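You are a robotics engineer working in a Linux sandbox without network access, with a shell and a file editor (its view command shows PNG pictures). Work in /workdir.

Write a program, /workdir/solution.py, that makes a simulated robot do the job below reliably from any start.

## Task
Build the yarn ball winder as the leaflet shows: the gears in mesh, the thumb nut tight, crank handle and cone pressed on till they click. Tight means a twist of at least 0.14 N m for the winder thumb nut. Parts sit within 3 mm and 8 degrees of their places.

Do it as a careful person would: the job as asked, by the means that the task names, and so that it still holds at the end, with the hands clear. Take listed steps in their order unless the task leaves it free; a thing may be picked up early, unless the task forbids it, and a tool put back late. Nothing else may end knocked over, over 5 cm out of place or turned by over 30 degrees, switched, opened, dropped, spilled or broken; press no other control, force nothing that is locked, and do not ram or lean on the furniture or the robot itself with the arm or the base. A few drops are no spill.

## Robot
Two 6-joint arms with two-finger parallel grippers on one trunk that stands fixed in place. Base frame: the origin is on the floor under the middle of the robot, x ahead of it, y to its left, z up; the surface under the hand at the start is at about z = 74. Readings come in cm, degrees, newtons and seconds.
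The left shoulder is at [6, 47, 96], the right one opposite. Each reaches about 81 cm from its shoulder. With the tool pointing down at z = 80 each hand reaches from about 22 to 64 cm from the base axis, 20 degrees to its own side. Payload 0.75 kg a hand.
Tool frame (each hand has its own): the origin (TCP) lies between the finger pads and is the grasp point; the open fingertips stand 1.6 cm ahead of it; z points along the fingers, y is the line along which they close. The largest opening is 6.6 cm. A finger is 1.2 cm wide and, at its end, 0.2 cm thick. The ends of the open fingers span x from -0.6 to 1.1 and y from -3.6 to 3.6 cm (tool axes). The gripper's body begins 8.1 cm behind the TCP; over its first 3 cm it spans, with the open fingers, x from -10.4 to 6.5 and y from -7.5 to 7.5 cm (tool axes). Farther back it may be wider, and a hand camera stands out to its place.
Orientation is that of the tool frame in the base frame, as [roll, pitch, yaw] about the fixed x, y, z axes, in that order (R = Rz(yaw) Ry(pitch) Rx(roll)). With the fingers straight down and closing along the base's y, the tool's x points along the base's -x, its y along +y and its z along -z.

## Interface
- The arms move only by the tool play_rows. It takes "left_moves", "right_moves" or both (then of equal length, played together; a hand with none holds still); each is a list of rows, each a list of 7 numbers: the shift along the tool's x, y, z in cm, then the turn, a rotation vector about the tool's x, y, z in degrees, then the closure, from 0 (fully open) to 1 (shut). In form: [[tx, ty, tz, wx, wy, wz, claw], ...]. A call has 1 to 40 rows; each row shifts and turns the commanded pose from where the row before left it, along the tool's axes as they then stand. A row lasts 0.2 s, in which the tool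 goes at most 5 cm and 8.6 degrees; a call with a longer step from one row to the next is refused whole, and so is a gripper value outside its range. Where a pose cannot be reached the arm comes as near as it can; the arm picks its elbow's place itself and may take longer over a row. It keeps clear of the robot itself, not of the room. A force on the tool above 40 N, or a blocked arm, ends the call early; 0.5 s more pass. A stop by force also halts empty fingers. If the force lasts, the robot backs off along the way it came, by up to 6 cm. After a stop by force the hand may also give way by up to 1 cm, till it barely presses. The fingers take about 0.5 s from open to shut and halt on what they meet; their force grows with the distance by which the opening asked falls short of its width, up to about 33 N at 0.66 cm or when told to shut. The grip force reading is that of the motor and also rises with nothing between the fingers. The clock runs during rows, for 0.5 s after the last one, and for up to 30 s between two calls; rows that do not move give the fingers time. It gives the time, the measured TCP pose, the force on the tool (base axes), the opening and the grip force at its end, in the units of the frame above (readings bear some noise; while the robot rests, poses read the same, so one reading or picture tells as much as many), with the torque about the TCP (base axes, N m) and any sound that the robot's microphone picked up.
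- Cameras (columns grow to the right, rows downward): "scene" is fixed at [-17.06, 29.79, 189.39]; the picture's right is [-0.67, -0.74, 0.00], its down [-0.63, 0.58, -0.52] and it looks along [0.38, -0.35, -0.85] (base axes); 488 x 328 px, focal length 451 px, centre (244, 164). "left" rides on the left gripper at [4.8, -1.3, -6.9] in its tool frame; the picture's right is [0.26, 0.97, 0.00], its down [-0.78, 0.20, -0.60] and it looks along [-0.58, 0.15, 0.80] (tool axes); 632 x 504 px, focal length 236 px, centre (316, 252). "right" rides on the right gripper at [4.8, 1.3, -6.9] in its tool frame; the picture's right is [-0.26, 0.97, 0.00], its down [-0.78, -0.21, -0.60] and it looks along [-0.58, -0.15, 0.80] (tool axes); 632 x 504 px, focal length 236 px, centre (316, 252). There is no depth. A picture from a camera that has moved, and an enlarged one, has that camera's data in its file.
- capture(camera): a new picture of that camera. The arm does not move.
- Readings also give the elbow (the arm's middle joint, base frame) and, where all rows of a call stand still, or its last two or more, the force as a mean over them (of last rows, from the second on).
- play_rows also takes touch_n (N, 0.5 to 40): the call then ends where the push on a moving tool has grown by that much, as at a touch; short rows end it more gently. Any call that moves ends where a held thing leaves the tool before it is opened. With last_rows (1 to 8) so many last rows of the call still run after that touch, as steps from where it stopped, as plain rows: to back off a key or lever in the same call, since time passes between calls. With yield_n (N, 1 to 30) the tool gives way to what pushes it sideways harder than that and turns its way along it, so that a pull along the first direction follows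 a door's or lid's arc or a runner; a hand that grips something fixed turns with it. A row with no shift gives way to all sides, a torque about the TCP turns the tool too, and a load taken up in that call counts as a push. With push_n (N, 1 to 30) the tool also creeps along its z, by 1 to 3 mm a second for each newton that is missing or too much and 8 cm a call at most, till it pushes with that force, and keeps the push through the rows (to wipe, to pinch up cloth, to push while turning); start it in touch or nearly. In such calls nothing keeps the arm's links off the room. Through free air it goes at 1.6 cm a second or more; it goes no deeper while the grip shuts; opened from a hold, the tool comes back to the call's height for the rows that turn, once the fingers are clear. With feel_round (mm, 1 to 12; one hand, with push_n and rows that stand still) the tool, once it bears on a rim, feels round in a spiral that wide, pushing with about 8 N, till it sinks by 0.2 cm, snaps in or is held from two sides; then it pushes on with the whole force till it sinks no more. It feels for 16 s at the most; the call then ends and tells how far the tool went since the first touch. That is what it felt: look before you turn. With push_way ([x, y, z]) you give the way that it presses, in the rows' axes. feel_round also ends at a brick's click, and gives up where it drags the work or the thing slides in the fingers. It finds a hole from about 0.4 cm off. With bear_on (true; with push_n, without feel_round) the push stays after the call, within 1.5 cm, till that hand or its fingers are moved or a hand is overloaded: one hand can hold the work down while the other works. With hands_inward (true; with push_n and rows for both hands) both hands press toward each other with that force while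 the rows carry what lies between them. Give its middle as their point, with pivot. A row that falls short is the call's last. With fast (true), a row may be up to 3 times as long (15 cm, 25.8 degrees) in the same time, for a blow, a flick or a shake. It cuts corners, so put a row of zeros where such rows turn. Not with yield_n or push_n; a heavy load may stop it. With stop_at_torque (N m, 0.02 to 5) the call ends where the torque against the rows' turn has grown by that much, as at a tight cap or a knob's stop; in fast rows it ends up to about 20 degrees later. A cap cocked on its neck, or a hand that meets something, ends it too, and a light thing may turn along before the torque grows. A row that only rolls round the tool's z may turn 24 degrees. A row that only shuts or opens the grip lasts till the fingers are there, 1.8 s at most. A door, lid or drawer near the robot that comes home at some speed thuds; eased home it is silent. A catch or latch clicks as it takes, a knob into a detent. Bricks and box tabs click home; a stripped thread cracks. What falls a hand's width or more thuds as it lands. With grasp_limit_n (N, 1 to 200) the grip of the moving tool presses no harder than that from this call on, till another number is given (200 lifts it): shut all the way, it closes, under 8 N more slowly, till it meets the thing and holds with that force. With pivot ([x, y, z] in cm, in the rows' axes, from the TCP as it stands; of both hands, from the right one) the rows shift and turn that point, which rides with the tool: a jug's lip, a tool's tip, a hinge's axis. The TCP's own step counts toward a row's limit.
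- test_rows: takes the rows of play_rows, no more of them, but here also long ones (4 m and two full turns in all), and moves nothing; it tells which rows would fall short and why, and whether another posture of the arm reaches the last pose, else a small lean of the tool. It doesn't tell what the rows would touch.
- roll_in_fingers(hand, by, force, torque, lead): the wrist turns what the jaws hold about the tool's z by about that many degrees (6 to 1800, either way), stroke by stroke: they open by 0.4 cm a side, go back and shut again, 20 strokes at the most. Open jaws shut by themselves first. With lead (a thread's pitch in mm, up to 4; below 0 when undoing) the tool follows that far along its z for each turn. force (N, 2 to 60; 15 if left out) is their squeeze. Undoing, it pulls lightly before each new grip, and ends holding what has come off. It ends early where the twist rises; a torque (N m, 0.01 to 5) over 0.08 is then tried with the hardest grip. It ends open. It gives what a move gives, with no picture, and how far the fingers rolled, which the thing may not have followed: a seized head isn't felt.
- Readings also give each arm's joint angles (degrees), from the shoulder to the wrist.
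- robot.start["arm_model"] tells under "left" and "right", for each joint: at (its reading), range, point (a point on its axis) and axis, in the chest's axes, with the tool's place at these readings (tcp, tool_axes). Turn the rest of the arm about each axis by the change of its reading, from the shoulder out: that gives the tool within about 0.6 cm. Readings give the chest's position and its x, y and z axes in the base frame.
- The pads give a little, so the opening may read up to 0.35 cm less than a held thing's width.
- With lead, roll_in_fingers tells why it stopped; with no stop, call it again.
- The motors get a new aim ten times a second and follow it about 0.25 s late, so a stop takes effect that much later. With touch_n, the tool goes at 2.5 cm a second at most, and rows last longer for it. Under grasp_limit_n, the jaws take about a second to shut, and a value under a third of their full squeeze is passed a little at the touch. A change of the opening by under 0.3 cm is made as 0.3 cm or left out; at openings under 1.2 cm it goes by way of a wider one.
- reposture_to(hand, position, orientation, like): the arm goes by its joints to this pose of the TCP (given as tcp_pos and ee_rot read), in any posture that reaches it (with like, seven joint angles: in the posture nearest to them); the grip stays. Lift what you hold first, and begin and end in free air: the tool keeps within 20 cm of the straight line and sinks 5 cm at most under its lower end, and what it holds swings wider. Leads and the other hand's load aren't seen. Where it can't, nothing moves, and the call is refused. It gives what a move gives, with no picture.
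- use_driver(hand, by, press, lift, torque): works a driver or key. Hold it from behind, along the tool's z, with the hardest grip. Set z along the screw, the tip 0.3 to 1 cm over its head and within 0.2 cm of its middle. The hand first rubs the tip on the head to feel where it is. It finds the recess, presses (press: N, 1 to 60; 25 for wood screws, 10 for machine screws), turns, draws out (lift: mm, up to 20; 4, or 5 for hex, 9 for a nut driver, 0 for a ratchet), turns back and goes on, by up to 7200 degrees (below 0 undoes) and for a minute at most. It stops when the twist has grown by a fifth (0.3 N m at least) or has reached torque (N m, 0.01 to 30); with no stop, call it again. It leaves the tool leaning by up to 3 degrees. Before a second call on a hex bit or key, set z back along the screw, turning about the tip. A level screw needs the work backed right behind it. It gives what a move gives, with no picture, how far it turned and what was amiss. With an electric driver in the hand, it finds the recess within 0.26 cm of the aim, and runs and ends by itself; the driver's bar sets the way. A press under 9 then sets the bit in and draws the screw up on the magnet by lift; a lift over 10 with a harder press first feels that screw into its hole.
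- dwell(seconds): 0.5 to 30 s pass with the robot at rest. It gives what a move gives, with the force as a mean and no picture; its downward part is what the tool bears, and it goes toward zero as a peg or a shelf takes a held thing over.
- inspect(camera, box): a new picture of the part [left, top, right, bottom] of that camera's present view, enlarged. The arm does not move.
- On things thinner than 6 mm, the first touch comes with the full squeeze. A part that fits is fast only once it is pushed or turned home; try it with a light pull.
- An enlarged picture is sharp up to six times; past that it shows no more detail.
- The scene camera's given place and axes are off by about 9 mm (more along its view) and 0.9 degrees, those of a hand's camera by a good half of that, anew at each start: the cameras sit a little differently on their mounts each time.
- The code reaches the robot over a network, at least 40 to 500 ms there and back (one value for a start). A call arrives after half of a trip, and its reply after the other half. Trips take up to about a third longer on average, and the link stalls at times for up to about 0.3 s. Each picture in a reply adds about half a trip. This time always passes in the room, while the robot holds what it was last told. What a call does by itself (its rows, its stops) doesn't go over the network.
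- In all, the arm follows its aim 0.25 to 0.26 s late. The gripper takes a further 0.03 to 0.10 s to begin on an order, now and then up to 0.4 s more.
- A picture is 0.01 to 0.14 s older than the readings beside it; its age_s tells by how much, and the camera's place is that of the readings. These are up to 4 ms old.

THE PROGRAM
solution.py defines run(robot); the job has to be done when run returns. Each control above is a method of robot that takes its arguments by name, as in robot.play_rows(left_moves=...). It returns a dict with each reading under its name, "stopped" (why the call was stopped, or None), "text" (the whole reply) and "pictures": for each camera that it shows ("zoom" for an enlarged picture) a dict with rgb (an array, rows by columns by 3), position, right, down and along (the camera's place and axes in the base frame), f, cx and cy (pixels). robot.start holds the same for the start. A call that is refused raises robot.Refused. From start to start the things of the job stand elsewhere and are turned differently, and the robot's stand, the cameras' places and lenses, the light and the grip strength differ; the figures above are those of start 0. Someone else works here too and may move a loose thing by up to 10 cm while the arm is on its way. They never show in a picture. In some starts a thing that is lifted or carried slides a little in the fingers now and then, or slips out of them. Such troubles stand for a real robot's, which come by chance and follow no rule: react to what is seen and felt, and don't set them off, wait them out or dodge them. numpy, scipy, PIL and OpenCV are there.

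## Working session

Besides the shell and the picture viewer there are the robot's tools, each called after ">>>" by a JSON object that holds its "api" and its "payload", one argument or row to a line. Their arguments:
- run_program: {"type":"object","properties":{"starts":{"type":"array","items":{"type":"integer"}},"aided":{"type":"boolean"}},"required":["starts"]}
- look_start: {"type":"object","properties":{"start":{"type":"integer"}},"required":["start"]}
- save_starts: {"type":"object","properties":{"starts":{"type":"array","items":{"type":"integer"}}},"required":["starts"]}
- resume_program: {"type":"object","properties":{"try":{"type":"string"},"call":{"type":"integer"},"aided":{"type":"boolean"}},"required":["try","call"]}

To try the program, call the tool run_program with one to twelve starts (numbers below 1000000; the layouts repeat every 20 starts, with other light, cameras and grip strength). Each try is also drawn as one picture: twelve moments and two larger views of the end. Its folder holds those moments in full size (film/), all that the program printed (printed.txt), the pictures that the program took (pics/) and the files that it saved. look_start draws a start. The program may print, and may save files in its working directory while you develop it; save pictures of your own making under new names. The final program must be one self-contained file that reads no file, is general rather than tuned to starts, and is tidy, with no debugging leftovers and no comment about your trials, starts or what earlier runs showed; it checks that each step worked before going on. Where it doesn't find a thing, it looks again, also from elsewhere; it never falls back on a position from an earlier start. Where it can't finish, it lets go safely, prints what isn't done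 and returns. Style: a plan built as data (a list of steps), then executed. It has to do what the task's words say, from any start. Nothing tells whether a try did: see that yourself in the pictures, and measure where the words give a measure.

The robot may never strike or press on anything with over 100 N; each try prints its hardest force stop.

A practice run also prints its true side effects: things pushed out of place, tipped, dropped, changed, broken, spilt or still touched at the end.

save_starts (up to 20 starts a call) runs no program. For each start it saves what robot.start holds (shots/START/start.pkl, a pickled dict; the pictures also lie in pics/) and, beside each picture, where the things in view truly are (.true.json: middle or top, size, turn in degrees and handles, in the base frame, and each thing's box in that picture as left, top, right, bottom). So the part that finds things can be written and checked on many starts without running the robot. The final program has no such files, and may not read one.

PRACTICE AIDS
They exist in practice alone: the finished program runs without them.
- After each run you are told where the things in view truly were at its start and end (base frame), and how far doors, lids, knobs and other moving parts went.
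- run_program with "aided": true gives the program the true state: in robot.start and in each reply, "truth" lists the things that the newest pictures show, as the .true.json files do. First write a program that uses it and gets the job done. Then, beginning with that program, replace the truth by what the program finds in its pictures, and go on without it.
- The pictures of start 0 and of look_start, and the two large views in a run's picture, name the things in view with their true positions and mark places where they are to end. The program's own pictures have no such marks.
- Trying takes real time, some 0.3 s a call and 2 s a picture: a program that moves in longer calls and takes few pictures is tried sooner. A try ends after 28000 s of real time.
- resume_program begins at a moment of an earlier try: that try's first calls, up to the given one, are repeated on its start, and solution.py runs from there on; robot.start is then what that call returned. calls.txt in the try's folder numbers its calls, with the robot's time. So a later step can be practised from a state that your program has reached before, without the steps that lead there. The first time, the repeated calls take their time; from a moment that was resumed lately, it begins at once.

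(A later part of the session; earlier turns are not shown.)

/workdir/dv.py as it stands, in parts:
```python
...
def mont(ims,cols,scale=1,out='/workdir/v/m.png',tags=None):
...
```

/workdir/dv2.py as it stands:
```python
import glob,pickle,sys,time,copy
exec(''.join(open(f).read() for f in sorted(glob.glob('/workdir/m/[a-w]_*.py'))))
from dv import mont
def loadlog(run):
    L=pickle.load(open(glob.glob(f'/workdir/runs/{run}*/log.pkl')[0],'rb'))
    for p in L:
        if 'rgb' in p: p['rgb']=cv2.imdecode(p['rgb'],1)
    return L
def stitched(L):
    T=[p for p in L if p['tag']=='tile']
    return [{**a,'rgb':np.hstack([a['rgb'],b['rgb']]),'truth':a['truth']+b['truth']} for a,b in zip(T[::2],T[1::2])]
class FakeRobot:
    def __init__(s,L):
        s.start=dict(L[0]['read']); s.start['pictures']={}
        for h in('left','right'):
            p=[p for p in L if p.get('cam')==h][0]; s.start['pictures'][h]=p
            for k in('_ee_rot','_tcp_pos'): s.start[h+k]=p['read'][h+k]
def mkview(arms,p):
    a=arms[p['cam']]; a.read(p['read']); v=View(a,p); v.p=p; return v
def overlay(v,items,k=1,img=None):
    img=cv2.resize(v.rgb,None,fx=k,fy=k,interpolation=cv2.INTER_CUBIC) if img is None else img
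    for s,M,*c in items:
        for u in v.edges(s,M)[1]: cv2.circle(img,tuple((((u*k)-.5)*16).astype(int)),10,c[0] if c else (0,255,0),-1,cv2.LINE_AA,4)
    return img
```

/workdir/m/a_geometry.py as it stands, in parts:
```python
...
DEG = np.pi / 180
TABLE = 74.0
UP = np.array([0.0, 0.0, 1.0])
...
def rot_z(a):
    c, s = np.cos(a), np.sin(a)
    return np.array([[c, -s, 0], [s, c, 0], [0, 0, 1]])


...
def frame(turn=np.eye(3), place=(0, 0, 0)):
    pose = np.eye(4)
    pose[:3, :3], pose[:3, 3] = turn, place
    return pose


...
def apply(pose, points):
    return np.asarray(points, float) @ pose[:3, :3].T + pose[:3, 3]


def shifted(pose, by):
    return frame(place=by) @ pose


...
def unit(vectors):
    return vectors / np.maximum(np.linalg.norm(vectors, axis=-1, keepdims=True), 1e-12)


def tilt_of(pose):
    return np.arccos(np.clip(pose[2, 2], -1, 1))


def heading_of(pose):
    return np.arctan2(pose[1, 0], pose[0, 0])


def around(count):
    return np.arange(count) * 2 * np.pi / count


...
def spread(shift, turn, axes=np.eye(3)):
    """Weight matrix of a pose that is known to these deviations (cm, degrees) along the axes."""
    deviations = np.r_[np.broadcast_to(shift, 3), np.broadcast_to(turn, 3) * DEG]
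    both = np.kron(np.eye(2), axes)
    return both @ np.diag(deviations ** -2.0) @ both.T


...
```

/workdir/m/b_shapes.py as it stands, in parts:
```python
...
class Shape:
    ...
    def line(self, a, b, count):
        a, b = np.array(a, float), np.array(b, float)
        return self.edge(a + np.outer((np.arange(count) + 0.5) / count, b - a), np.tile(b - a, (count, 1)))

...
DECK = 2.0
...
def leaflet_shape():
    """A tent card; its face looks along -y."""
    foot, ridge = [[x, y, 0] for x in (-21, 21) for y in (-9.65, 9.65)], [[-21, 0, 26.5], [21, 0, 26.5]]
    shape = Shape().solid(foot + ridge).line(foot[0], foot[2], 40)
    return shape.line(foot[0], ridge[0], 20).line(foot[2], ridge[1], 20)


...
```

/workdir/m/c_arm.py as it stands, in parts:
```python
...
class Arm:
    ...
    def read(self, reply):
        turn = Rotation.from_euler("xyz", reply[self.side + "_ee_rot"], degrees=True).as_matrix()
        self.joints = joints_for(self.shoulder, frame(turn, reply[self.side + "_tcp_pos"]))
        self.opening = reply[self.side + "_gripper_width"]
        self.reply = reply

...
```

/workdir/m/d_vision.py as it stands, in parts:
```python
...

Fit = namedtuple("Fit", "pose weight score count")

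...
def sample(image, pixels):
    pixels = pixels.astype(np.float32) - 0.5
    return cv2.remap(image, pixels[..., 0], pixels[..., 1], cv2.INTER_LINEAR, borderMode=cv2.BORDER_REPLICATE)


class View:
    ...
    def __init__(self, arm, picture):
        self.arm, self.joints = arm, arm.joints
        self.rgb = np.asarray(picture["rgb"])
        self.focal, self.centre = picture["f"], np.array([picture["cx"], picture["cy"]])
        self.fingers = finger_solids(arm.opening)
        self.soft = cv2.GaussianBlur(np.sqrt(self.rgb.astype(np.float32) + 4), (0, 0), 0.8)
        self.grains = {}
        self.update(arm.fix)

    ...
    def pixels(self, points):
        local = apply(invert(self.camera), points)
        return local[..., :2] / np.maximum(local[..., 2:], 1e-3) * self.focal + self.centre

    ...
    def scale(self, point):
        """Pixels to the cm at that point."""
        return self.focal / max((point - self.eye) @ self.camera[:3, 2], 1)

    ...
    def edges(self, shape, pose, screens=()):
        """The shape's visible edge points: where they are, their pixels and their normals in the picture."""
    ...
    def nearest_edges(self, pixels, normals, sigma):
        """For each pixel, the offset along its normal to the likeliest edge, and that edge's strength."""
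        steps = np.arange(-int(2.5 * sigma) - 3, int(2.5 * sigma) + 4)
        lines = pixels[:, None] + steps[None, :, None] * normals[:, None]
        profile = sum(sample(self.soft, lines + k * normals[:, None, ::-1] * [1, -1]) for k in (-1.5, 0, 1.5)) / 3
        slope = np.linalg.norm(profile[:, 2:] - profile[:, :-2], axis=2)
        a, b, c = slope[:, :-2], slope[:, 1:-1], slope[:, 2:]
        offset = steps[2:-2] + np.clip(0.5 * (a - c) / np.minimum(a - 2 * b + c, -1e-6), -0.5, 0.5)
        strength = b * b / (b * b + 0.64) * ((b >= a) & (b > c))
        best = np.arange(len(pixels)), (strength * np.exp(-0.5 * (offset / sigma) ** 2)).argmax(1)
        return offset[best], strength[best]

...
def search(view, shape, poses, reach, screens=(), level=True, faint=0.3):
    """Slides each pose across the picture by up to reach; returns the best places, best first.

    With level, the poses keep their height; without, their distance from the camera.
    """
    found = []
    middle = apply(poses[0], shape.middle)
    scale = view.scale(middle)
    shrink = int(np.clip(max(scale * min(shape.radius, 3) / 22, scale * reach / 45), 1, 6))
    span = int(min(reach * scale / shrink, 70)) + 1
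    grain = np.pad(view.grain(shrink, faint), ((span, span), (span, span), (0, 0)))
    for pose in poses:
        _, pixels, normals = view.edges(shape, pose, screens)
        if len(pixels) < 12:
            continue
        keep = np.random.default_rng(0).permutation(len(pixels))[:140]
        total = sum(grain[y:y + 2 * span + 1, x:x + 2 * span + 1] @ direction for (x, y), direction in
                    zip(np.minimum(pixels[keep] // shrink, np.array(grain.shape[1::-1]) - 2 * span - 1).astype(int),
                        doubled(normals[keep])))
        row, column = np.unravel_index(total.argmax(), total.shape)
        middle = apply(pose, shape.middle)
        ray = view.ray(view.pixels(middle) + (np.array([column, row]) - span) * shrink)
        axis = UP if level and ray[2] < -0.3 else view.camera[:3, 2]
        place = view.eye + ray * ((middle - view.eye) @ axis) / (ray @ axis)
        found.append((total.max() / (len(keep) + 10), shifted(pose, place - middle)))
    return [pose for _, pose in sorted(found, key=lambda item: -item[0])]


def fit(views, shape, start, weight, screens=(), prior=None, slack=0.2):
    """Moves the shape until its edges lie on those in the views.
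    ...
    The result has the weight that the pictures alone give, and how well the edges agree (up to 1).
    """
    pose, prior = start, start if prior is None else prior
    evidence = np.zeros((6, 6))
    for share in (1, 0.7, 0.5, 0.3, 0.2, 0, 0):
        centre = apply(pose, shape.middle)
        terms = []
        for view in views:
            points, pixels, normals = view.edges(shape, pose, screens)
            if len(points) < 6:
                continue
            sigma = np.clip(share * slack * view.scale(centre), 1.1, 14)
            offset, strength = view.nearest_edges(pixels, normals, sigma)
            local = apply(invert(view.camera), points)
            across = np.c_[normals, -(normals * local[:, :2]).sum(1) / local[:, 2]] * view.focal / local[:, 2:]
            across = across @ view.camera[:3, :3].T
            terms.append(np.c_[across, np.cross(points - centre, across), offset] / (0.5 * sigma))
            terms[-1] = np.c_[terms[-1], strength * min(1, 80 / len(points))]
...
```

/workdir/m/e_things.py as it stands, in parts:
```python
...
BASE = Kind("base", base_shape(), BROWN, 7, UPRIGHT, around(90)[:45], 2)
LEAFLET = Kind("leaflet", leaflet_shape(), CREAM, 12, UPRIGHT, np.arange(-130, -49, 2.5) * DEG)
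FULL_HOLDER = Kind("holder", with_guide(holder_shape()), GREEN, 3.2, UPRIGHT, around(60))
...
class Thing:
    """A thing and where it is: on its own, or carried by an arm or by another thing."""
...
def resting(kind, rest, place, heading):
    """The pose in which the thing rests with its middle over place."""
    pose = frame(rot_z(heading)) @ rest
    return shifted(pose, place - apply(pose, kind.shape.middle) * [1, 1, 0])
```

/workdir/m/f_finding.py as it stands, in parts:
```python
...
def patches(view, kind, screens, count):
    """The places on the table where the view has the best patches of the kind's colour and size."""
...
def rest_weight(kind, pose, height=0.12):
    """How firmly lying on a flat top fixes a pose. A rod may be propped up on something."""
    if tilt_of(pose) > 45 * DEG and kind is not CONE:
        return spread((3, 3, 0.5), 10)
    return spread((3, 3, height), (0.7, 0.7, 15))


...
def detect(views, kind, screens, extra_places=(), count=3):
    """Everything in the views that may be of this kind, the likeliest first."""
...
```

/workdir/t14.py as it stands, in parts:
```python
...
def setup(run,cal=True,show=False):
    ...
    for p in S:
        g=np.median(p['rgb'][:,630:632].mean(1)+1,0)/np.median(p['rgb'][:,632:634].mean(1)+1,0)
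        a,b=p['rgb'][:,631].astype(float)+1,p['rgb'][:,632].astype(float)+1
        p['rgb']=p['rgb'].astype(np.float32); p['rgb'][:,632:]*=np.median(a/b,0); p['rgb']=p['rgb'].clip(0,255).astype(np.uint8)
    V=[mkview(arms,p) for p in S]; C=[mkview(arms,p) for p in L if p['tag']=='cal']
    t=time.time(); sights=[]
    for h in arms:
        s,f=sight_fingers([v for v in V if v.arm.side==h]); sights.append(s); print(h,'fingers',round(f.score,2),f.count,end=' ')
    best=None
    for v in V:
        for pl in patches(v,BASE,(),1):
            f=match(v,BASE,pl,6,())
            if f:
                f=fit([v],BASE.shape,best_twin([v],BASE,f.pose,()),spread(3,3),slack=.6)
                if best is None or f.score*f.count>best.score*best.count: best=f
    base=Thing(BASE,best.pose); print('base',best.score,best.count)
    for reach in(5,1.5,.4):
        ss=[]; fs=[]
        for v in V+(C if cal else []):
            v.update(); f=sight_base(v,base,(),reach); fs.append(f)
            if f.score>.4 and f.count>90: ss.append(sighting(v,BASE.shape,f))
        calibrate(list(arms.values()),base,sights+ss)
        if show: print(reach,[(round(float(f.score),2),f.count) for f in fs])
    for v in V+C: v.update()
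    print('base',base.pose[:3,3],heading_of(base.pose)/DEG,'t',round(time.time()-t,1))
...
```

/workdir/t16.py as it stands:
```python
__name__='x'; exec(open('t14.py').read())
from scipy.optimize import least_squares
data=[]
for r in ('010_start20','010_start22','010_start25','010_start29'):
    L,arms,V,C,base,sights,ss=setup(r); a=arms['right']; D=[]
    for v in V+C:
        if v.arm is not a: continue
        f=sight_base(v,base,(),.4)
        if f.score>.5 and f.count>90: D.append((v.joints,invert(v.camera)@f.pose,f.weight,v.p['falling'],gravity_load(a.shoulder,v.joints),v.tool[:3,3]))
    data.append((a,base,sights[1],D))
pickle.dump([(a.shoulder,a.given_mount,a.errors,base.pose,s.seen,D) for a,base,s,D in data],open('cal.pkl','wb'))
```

```bash
cd /workdir && cat >> m/f_finding.py <<'E'

def find_base(views):
    """The base's pose from the view that shows it best, before any calibration; or None."""
    fits = []
    for view in views:
        for place in patches(view, BASE, (), 1):
            poses = [resting(BASE, frame(), place, heading) for heading in BASE.headings]
            for pose in search(view, BASE.shape, poses, 6)[:2]:
                for twin in around(2):
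                    found = fit([view], BASE.shape, pose @ frame(rot_z(twin)), spread(3, 3), slack=1.2)
                    fits.append(fit([view], BASE.shape, found.pose, spread(3, 3), slack=0.5))
    fits = [found for found in fits if found.score > 0.45 and found.count > 150]
    return max(fits, key=lambda found: found.score * found.count).pose if fits else None

E
python - <<'E'
s=open('/workdir/t14.py').read()
i=s.index("    best=None"); j=s.index("    for reach")
s=s[:i]+"    base=Thing(BASE,find_base(V))\n"+s[j:]
open('/workdir/t14.py','w').write(s)
E
python t16.py;python t17.py . 'b!' 'p!' 'e' g 's!' l
```

```text
left fingers 0.5 47 right fingers 0.9 54 base [ 38.427 -11.433  74.004] -88.42357061620658 t 3.3
left fingers 0.89 62 right fingers 0.87 42 base [ 37.186 -17.607  73.953] -89.80726019390406 t 3.3
left fingers 0.86 63 right fingers 0.88 49 base [ 53.17  -12.071  73.983] -89.425887532237 t 3.3
left fingers 0.88 56 right fingers 0.9 62 base [ 48.81  -12.291  73.996] -89.77412085514712 t 3.5
. 200 216 [0.083 0.077 0.068 0.196 0.19  0.103]
  give [-0.     0.027  0.214  0.416 -0.175  0.   ] b [-0.041 -0.031 -0.061 -0.037  0.043  0.015] p [0. 0. 0. 0. 0. 0.] 
    e [0. 0. 0. 0. 0. 0. 0. 0. 0. 0. 0. 0.] s [0. 0. 0. 0.] fing [ 0.018  0.005 -0.049]
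  give [ 0.     0.036  0.234 -0.085 -0.092  0.   ] b [-0.048 -0.016 -0.068 -0.025  0.005  0.059] p [0. 0. 0. 0. 0. 0.] 
    e [0. 0. 0. 0. 0. 0. 0. 0. 0. 0. 0. 0.] s [0. 0. 0. 0.] fing [ 0.056 -0.002 -0.046]
  give [-0.     0.01   0.005  0.135  0.372  0.   ] b [-0.024 -0.001  0.003 -0.026 -0.014 -0.015] p [0. 0. 0. 0. 0. 0.] 
    e [0. 0. 0. 0. 0. 0. 0. 0. 0. 0. 0. 0.] s [0. 0. 0. 0.] fing [-0.006 -0.03  -0.026]
  give [-0.    -0.027 -0.017  0.068  0.513  0.   ] b [-0.007  0.006 -0.028 -0.005 -0.032 -0.004] p [0. 0. 0. 0. 0. 0.] 
    e [0. 0. 0. 0. 0. 0. 0. 0. 0. 0. 0. 0.] s [0. 0. 0. 0.] fing [0.026 0.003 0.   ]
b 160 216 [0.077 0.076 0.07  0.192 0.168 0.1  ]
  give [-0.     0.003 -0.006  0.438 -0.424  0.   ] b [ 0.  0.  0. -0. -0.  0.] p [-0.     0.003 -0.005 -0.027  0.046  0.023] 
    e [0. 0. 0. 0. 0. 0. 0. 0. 0. 0. 0. 0.] s [0. 0. 0. 0.] fing [ 0.023  0.018 -0.085]
  give [ 0.     0.015 -0.04  -0.158 -0.603  0.   ] b [ 0.  0.  0.  0.  0. -0.] p [0.    0.001 0.015 0.035 0.112 0.048] 
    e [0. 0. 0. 0. 0. 0. 0. 0. 0. 0. 0. 0.] s [0. 0. 0. 0.] fing [ 0.046  0.015 -0.087]
  give [ 0.     0.006  0.056 -0.058  0.177  0.   ] b [ 0.  0. -0. -0.  0.  0.] p [-0.     0.004 -0.02   0.023  0.001  0.004] 
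    e [0. 0. 0. 0. 0. 0. 0. 0. 0. 0. 0. 0.] s [0. 0. 0. 0.] fing [-0.006 -0.027 -0.034]
  give [ 0.    -0.022 -0.083 -0.321  0.28   0.   ] b [-0. -0. -0.  0.  0.  0.] p [ 0.     0.01  -0.006  0.097  0.057  0.003] 
    e [0. 0. 0. 0. 0. 0. 0. 0. 0. 0. 0. 0.] s [0. 0. 0. 0.] fing [ 0.015  0.002 -0.006]
p 196 216 [0.083 0.076 0.069 0.193 0.185 0.104]
e 144 216 [0.081 0.072 0.058 0.183 0.182 0.095]
g 161 216 [0.079 0.07  0.067 0.189 0.173 0.113]
  give [-0.     0.027  0.067  0.609 -0.366  0.   ] b [-0.  0.  0.  0.  0.  0.] p [0. 0. 0. 0. 0. 0.] 
    e [0. 0. 0. 0. 0. 0. 0. 0. 0. 0. 0. 0.] s [-0.005  0.     0.     0.   ] fing [-0.024  0.022 -0.056]
  give [ 0.     0.057  0.094  0.298 -0.498  0.   ] b [-0.  0.  0.  0.  0.  0.] p [0. 0. 0. 0. 0. 0.] 
    e [0. 0. 0. 0. 0. 0. 0. 0. 0. 0. 0. 0.] s [-0.008  0.     0.     0.   ] fing [-0.011  0.024 -0.04 ]
  give [0.    0.005 0.057 0.039 0.158 0.   ] b [-0.  0.  0.  0.  0.  0.] p [0. 0. 0. 0. 0. 0.] 
    e [0. 0. 0. 0. 0. 0. 0. 0. 0. 0. 0. 0.] s [-0.  0.  0.  0.] fing [-0.005 -0.027 -0.033]
  give [-0.    -0.024 -0.052  0.047  0.256  0.   ] b [0. 0. 0. 0. 0. 0.] p [0. 0. 0. 0. 0. 0.] 
    e [0. 0. 0. 0. 0. 0. 0. 0. 0. 0. 0. 0.] s [-0.003  0.     0.     0.   ] fing [0.017 0.006 0.015]
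s 163 216 [0.079 0.069 0.078 0.199 0.177 0.095]
l 172 216 [0.086 0.072 0.07  0.204 0.188 0.086]
```

```bash
cd /workdir && python - <<'E'
s=open('m/d_vision.py').read()
s=s.replace("""        self.soft = cv2.GaussianBlur(np.sqrt(self.rgb.astype(np.float32) + 4), (0, 0), 0.8)
""","""        self.light = cv2.GaussianBlur((self.rgb.astype(np.float32) + 4) ** GAMMA, (0, 0), 0.8)
        self.soft = cv2.GaussianBlur(np.sqrt(self.rgb.astype(np.float32) + 4), (0, 0), 0.8)
""")
s=s.replace("""        profile = sum(sample(self.soft, lines + k * normals[:, None, ::-1] * [1, -1]) for k in (-1.5, 0, 1.5)) / 3
        slope = np.linalg.norm(profile[:, 2:] - profile[:, :-2], axis=2)
""","""        profile = sum(sample(self.light, lines + k * normals[:, None, ::-1] * [1, -1]) for k in (-1.5, 0, 1.5)) / 3
        slope = np.linalg.norm(profile[:, 2:] - profile[:, :-2], axis=2)
        contrast = np.linalg.norm(profile[:, 3:-1] ** (0.5 / GAMMA) - profile[:, 1:-3] ** (0.5 / GAMMA), axis=2)
""")
s=s.replace("strength = b * b / (b * b + 0.64) *","strength = contrast ** 2 / (contrast ** 2 + 0.64) *")
s=s.replace('Fit = namedtuple','GAMMA = 1.0\nFit = namedtuple')
open('m/d_vision.py','w').write(s)
E
for g in 1.0 2.2; do sed -i "s/^GAMMA = .*/GAMMA = $g/" m/d_vision.py; python t16.py >/dev/null; python t17.py . 's!' | grep -v give | cut -c1-12,44-; done
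```

```text
. 178 216 [0092]
    e [0. 0. s [-0.004  0.     0.     0.   ] fing [-0.029  0.014 -0.052]
    e [0. 0. s [-0.007  0.     0.     0.   ] fing [-0.008  0.019 -0.039]
    e [0. 0. s [-0.  0.  0.  0.] fing [-0.008 -0.025 -0.026]
    e [0. 0. s [-0.003  0.     0.     0.   ] fing [0.012 0.004 0.014]
s 147 216 [0082]
. 146 216 [0071]
    e [0. 0. s [-0.003  0.     0.     0.   ] fing [-0.031  0.    -0.034]
    e [0. 0. s [-0.006  0.     0.     0.   ] fing [-0.024  0.005 -0.023]
    e [0. 0. s [-0.001  0.     0.     0.   ] fing [-0.037 -0.029 -0.019]
    e [0. 0. s [-0.003  0.     0.     0.   ] fing [0.003 0.002 0.015]
s 125 216 [0058]
```

```bash
cd /workdir && cat > t18.py <<'E'
args=__import__('sys').argv[1:]; __name__='x'; exec(open('t14.py').read())
NAMES={'spacer':'brass spacer','thumb nut':'winder thumb nut','cone':'winding cone','holder':'parts holder'}
ims=[]
for r in args:
    L,arms,V,C,base,sights,ss=setup(r); things=[base]
    T={(t['name'],tuple(t['centre'])):t for p in L for t in p['truth'] if 'size' in t}
    for kind,n in((LEAFLET,1),(LARGE_GEAR,1),(FULL_HOLDER,1),(SMALL_GEAR,1),(CONE,1),(SPACER,2),(NUT,1),(CRANK,1)):
        t0=time.time()
        extra=[apply(base.pose,(x,0,DECK)) for x in(-9,0,9)] if kind is CRANK else []
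        F=detect(V,kind,things,extra); out=[]; got=[]
        for f in F:
            mid=apply(f.pose,kind.shape.middle)
            ts=[t for t in T.values() if t['name']==NAMES.get(kind.name,kind.name)]
            if kind is FULL_HOLDER: mid=apply(f.pose,(0,0,1.6))
            if kind is CONE: mid=apply(f.pose,(0,0,4.6))
            t=min(ts,key=lambda t:np.linalg.norm(mid-t['centre'])); e=mid-t['centre']
            if len(got)<n and all(np.linalg.norm(g.middle-mid)>1.5 for g in got):
                got.append(Thing(kind,f.pose)); out.append(f'*{f.merit:.2f} {e.round(1)} yaw {heading_of(f.pose)/DEG:.0f}/{t["yaw"]:.0f} tilt {tilt_of(f.pose)/DEG:.0f}/{t["tilt"]}')
            elif len(out)<n+2: out.append(f'{f.merit:.2f} d{np.linalg.norm(e):.1f}')
        things+=got; print(f'  {kind.name:12s} {time.time()-t0:.0f}s',' | '.join(out))
    ims+=[overlay(V[i],[(t.shape,t.pose) for t in things]) for i in(2,3)]
mont(ims,2,.62)
E
python t18.py 010_start20 010_start22 010_start25 010_start29
```

```text
left fingers 0.51 48 right fingers 0.89 54 base [ 38.504 -11.344  74.012] -88.4131898043191 t 3.2
  leaflet      1s *0.40 [ 0.3 14.1 -0. ] yaw -89/-90 tilt 0/0 | 0.32 d21.0 | 0.31 d5.8
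  large gear   1s *0.96 [ 1.1  1.  -0. ] yaw 106/104 tilt 0/0
  holder       2s *0.81 [-0.3  1.3 -0. ] yaw -89/-90 tilt 0/0 | 0.59 d1.5 | 0.51 d0.8
  small gear   1s *0.83 [ 0.1  1.5 -0. ] yaw 12/88 tilt 0/0
  cone         4s *0.99 [ 0.7  1.4 -0.2] yaw 73/-33 tilt 103/102 | 0.44 d25.5 | 0.44 d10.0
  spacer       1s *1.09 [-0.   1.1 -0. ] yaw 0/23 tilt 0/0 | *1.06 [ 0.7  0.7 -0. ] yaw 0/44 tilt 0/0 | 0.32 d41.0 | 0.31 d40.2
  thumb nut    1s *0.91 [0.1 0.8 0.1] yaw -0/-87 tilt 0/0 | 0.25 d61.3 | 0.00 d27.1
  crank handle 5s *0.74 [0.2 1.1 0. ] yaw 70/-117 tilt 87/87 | 0.51 d6.8 | 0.49 d18.8
left fingers 0.88 62 right fingers 0.87 43 base [ 37.352 -17.573  73.966] -89.83418954109663 t 3.1
  leaflet      1s *0.52 [-1.3  3.1 -0.1] yaw -76/-76 tilt 0/0 | 0.31 d9.6 | 0.28 d38.7
  large gear   1s *0.95 [-0.7 -0.1 -0.2] yaw 60/60 tilt 0/0 | 0.04 d20.4
  holder       2s *0.71 [-1.1 -0.1  0. ] yaw -89/-89 tilt 1/0 | 0.27 d5.4 | 0.17 d4.2
  small gear   0s *0.95 [-1.  -0.  -0.1] yaw 22/74 tilt 0/0
  cone         4s *0.95 [-0.8 -0.1 -0.1] yaw -81/99 tilt 102/102 | 0.47 d31.4 | 0.47 d34.4
  spacer       1s *1.01 [-0.9 -0.2 -0.1] yaw 0/99 tilt 0/0 | *0.95 [-0.7 -0.2 -0. ] yaw -0/-143 tilt 0/0 | 0.39 d32.2 | 0.32 d16.8
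  thumb nut    1s *0.84 [-0.8 -0.   0.1] yaw -0/-113 tilt 0/0 | 0.42 d48.6 | 0.39 d19.0
  crank handle 4s *0.72 [-0.6 -0.1 -0. ] yaw 168/-119 tilt 91/88 | 0.66 d0.9 | 0.46 d29.8
left fingers 0.86 63 right fingers 0.88 49 base [ 53.075 -12.043  73.982] -89.36767489940493 t 2.9
  leaflet      1s *0.47 [-59.   53.1  -0.1] yaw -89/-90 tilt 0/0 | 0.46 d64.4 | 0.43 d47.0
  large gear   1s *0.95 [ 0.2  0.5 -0.1] yaw -36/-36 tilt 0/0
  holder       2s *0.84 [-0.4  0.3  0.1] yaw -80/-80 tilt 0/0 | 0.43 d6.5 | 0.27 d0.7
  small gear   0s *0.65 [-0.1  0.6  0. ] yaw 19/18 tilt 0/0
  cone         4s *1.03 [ 0.1  0.2 -0.1] yaw 120/-128 tilt 102/102 | 0.51 d44.3 | 0.48 d41.7
  spacer       1s *0.99 [-0.3  0.6  0. ] yaw 0/-8 tilt 0/0 | *0.98 [-0.1  0.4 -0. ] yaw -0/142 tilt 0/0 | 0.54 d5.4 | 0.43 d4.9
  thumb nut    1s *0.89 [-0.2  0.3  0.1] yaw -0/43 tilt 0/0 | 0.27 d44.6 | 0.00 d11.9
  crank handle 5s *0.82 [-0.1  0.1 -0.2] yaw -110/150 tilt 87/88 | 0.56 d35.5 | 0.54 d40.1
left fingers 0.87 56 right fingers 0.9 63 base [ 48.786 -12.26   73.993] -89.74720813930927 t 3.1
  leaflet      1s *0.44 [-41.7  33.2  -0.1] yaw -90/-86 tilt 0/0 | 0.39 d42.5 | 0.36 d43.0
  large gear   1s *0.99 [ 0.6  0.2 -0. ] yaw 103/103 tilt 0/0
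  holder       2s *0.84 [0.5 0.3 0. ] yaw -69/-69 tilt 1/0 | 0.41 d6.1 | 0.41 d3.8
  small gear   0s *0.94 [ 0.5  0.1 -0.1] yaw 5/30 tilt 0/0
  cone         3s *0.94 [ 0.7  0.2 -0. ] yaw -64/-169 tilt 103/102 | 0.50 d48.7 | 0.41 d67.4
  spacer       1s *0.99 [0.5 0.3 0. ] yaw 0/43 tilt 0/0 | *0.85 [ 0.6  0.2 -0. ] yaw 0/-46 tilt 0/0 | 0.53 d3.2 | 0.29 d34.8
  thumb nut    1s *0.99 [0.7 0.2 0.1] yaw -0/-29 tilt 0/0 | 0.35 d21.0 | 0.29 d20.6
  crank handle 6s *0.70 [ 0.7  0.1 -0.4] yaw -73/-169 tilt 114/111 | 0.56 d0.9 | 0.53 d0.7
```

View /workdir/v/m.png

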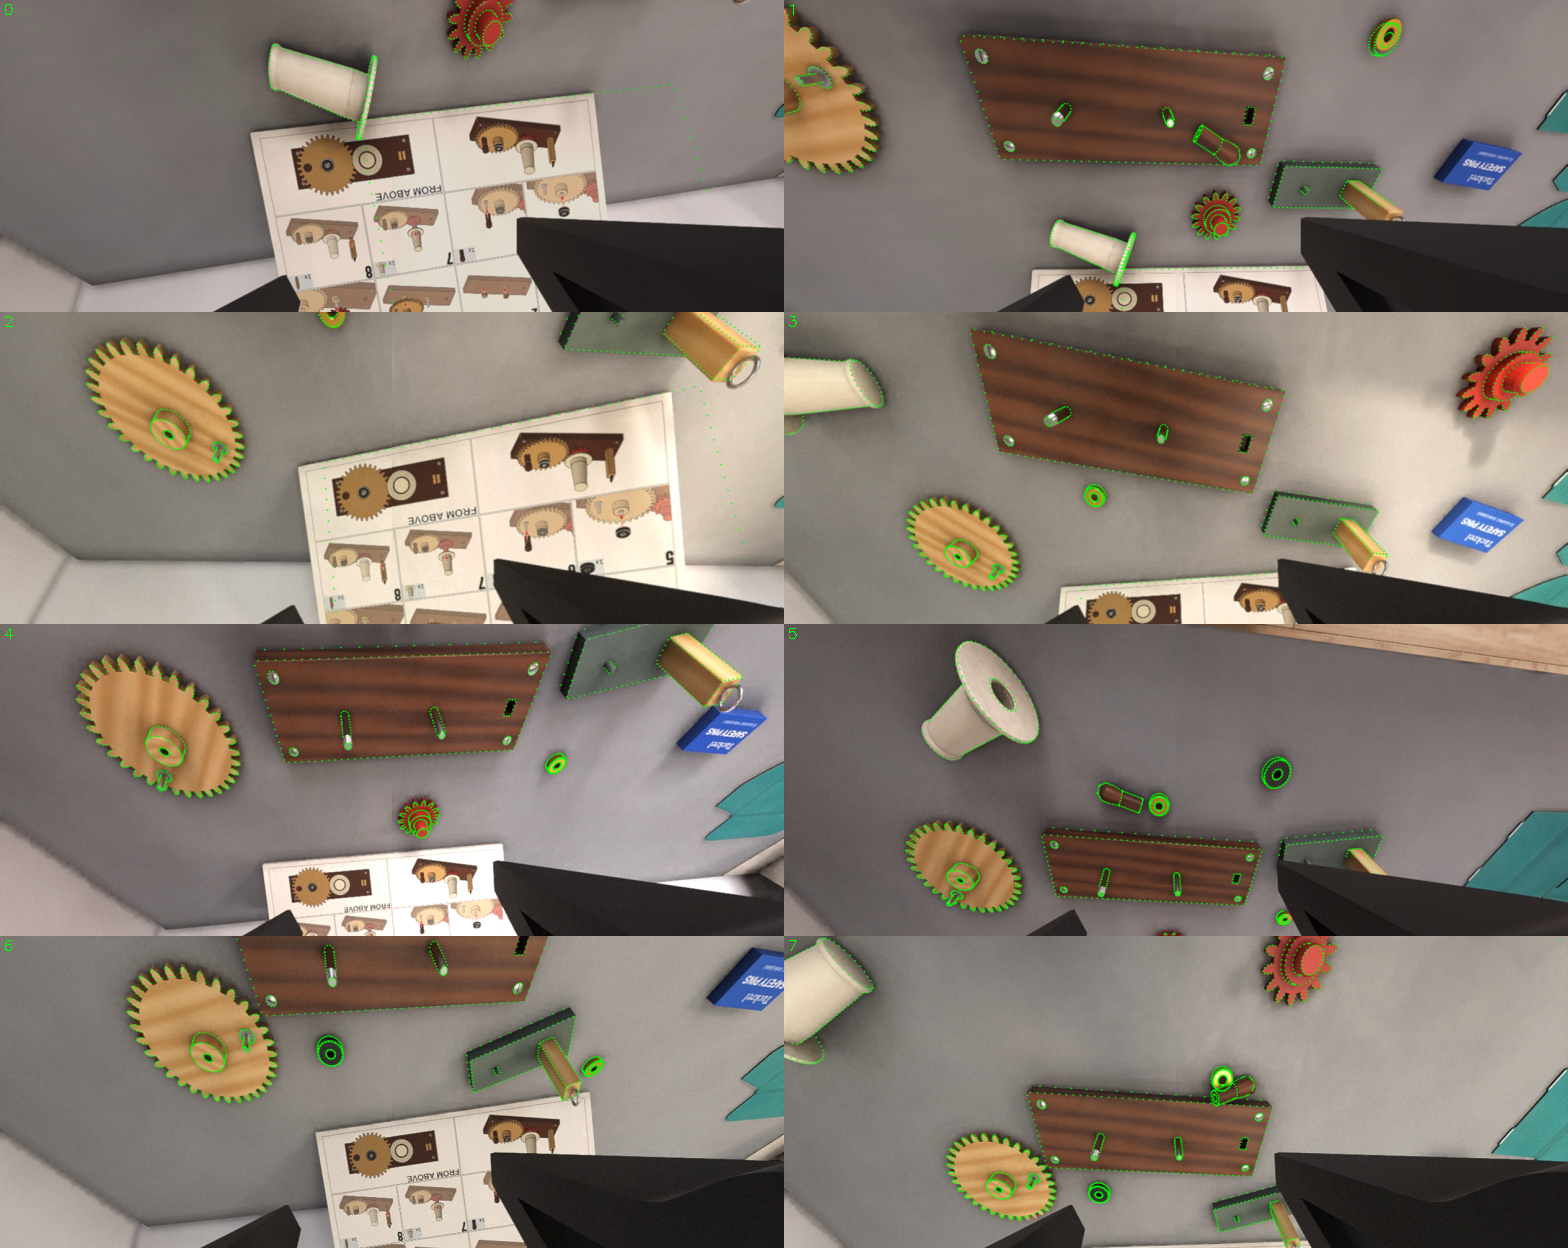

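```bash
cd /workdir && cat >> m/f_finding.py <<'E'

def find_leaflet(view):
    """The leaflet's pose from a view towards the back of the table, or None."""
    poses = [resting(LEAFLET, frame(), (x, y, TABLE), heading)
             for x in (60, 70, 80, 90) for y in range(-32, 13, 4) for heading in LEAFLET.headings]
    fits = [fit([view], LEAFLET.shape, pose, rest_weight(LEAFLET, pose), slack=1)
            for pose in search(view, LEAFLET.shape, poses, 5.5)[:12]]
    best = max(fits, key=lambda found: found.score * found.count, default=None)
    return best.pose if best and best.score > 0.5 else None

E
python - <<'E'
s=open('/workdir/m/e_things.py').read()
s=s.replace("np.arange(-130, -49, 2.5) * DEG","np.arange(-115, -64, 3) * DEG")
open('/workdir/m/e_things.py','w').write(s)
s=open('/workdir/m/b_shapes.py').read()
s=s.replace("""    return shape.line(foot[0], ridge[0], 20).line(foot[2], ridge[1], 20)""","""    return shape.line(foot[0], (-21, -6.4, 9), 12).line(foot[2], (21, -6.4, 9), 12)""")
s=s.replace("line(foot[0], foot[2], 40)","line(foot[0], foot[2], 30)")
open('/workdir/m/b_shapes.py','w').write(s)
s=open('/workdir/m/d_vision.py').read()
s=s.replace("    middle = apply(poses[0], shape.middle)\n    scale = view.scale(middle)\n","    scale = view.scale(apply(poses[len(poses) // 2], shape.middle))\n")
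s=s.replace("""        middle = apply(pose, shape.middle)
        ray = view.ray(view.pixels(middle) + (np.array([column, row]) - span) * shrink)
        axis = UP if level and ray[2] < -0.3 else view.camera[:3, 2]
        place = view.eye + ray * ((middle - view.eye) @ axis) / (ray @ axis)
        found.append((total.max() / (len(keep) + 10), shifted(pose, place - middle)))""","""        middle = points.mean(0)
        ray = view.ray(view.pixels(middle) + (np.array([column, row]) - span) * shrink)
        axis = UP if level and unit(ray)[2] < -0.3 else view.camera[:3, 2]
        place = view.eye + ray * ((middle - view.eye) @ axis) / (ray @ axis)
        found.append((total.max() / (len(keep) + 10), shifted(pose, place - middle)))""")
s=s.replace("        _, pixels, normals = view.edges(shape, pose, screens)\n        if len(pixels) < 12","        points, pixels, normals = view.edges(shape, pose, screens)\n        if len(pixels) < 12")
open('/workdir/m/d_vision.py','w').write(s)
s=open('/workdir/t18.py').read()
s=s.replace("for kind,n in((LEAFLET,1),","t0=time.time(); M=find_leaflet(V[2]); things.append(Thing(LEAFLET,M)); f=fit([V[2]],LEAFLET.shape,M,spread(1,1)); print('  leaflet',round(time.time()-t0),M[:2,3],heading_of(M)/DEG,f.score,f.count,[(t['centre'],t['yaw']) for t in T.values() if t['name']=='leaflet' and t['centre'][1]<20])\n    for kind,n in(")
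open('/workdir/t18.py','w').write(s)
E
python t18.py 010_start20 010_start22 010_start25 010_start29 | grep -v 'spacer\|gear\|nut'
```

```text
left fingers 0.51 48 right fingers 0.89 54 base [ 38.496 -11.336  74.013] -88.39764612077646 t 3.0
  leaflet 1 [67.592 -4.44 ] -88.90950464192632 0.70303786 54 [([67.1, -6.3, 87.3], -90.0)]
  holder       2s *0.81 [-0.3  1.3 -0. ] yaw -88/-90 tilt 0/0 | 0.59 d1.5 | 0.51 d0.8
  cone         4s *0.99 [ 0.7  1.4 -0.2] yaw 73/-33 tilt 103/102 | 0.38 d31.0 | 0.27 d31.2
  crank handle 3s *0.74 [0.2 1.1 0. ] yaw 70/-117 tilt 87/87 | 0.48 d18.6 | 0.47 d18.4
left fingers 0.88 62 right fingers 0.87 43 base [ 37.353 -17.573  73.966] -89.83496202057404 t 3.0
  leaflet 1 [63.981 -3.501] -75.97009713754832 0.5627923 54 [([64.8, -4.6, 87.3], -76.0)]
  holder       2s *0.71 [-1.1 -0.1  0. ] yaw -89/-89 tilt 1/0 | 0.27 d5.4 | 0.24 d4.3
  cone         4s *0.95 [-0.8 -0.1 -0.1] yaw -81/99 tilt 102/102 | 0.33 d56.4 | 0.31 d61.4
  crank handle 4s *0.72 [-0.6 -0.   0.1] yaw 162/-119 tilt 92/88 | 0.66 d0.9 | 0.46 d29.8
left fingers 0.86 63 right fingers 0.88 49 base [ 53.076 -12.05   73.982] -89.36467589977134 t 2.9
  leaflet 1 [ 85.532 -13.191] -88.82959753941725 0.8367091 44 [([85.3, -14.1, 87.3], -90.0)]
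  holder       2s *0.84 [-0.4  0.3  0.1] yaw -80/-80 tilt 0/0 | 0.43 d6.5 | 0.27 d0.7
  cone         4s *1.03 [ 0.1  0.2 -0.1] yaw 120/-128 tilt 102/102 | 0.47 d58.5 | 0.45 d53.9
  crank handle 4s *0.82 [-0.1  0.1 -0.2] yaw -110/150 tilt 87/88 | 0.53 d18.3 | 0.53 d17.8
left fingers 0.87 56 right fingers 0.9 63 base [ 48.787 -12.262  73.994] -89.74947608512792 t 3.2
  leaflet 1 [77.85  -2.213] -85.47001770602321 0.7303009 51 [([76.8, -2.5, 87.3], -86.0)]
  holder       2s *0.84 [0.5 0.3 0. ] yaw -69/-69 tilt 1/0 | 0.41 d6.1 | 0.41 d3.8
  cone         3s *0.94 [ 0.7  0.2 -0. ] yaw -64/-169 tilt 103/102 | 0.37 d40.0 | 0.00 d49.4
  crank handle 5s *0.70 [ 0.7  0.1 -0.4] yaw -73/-169 tilt 114/111 | 0.57 d1.3 | 0.56 d0.9
```

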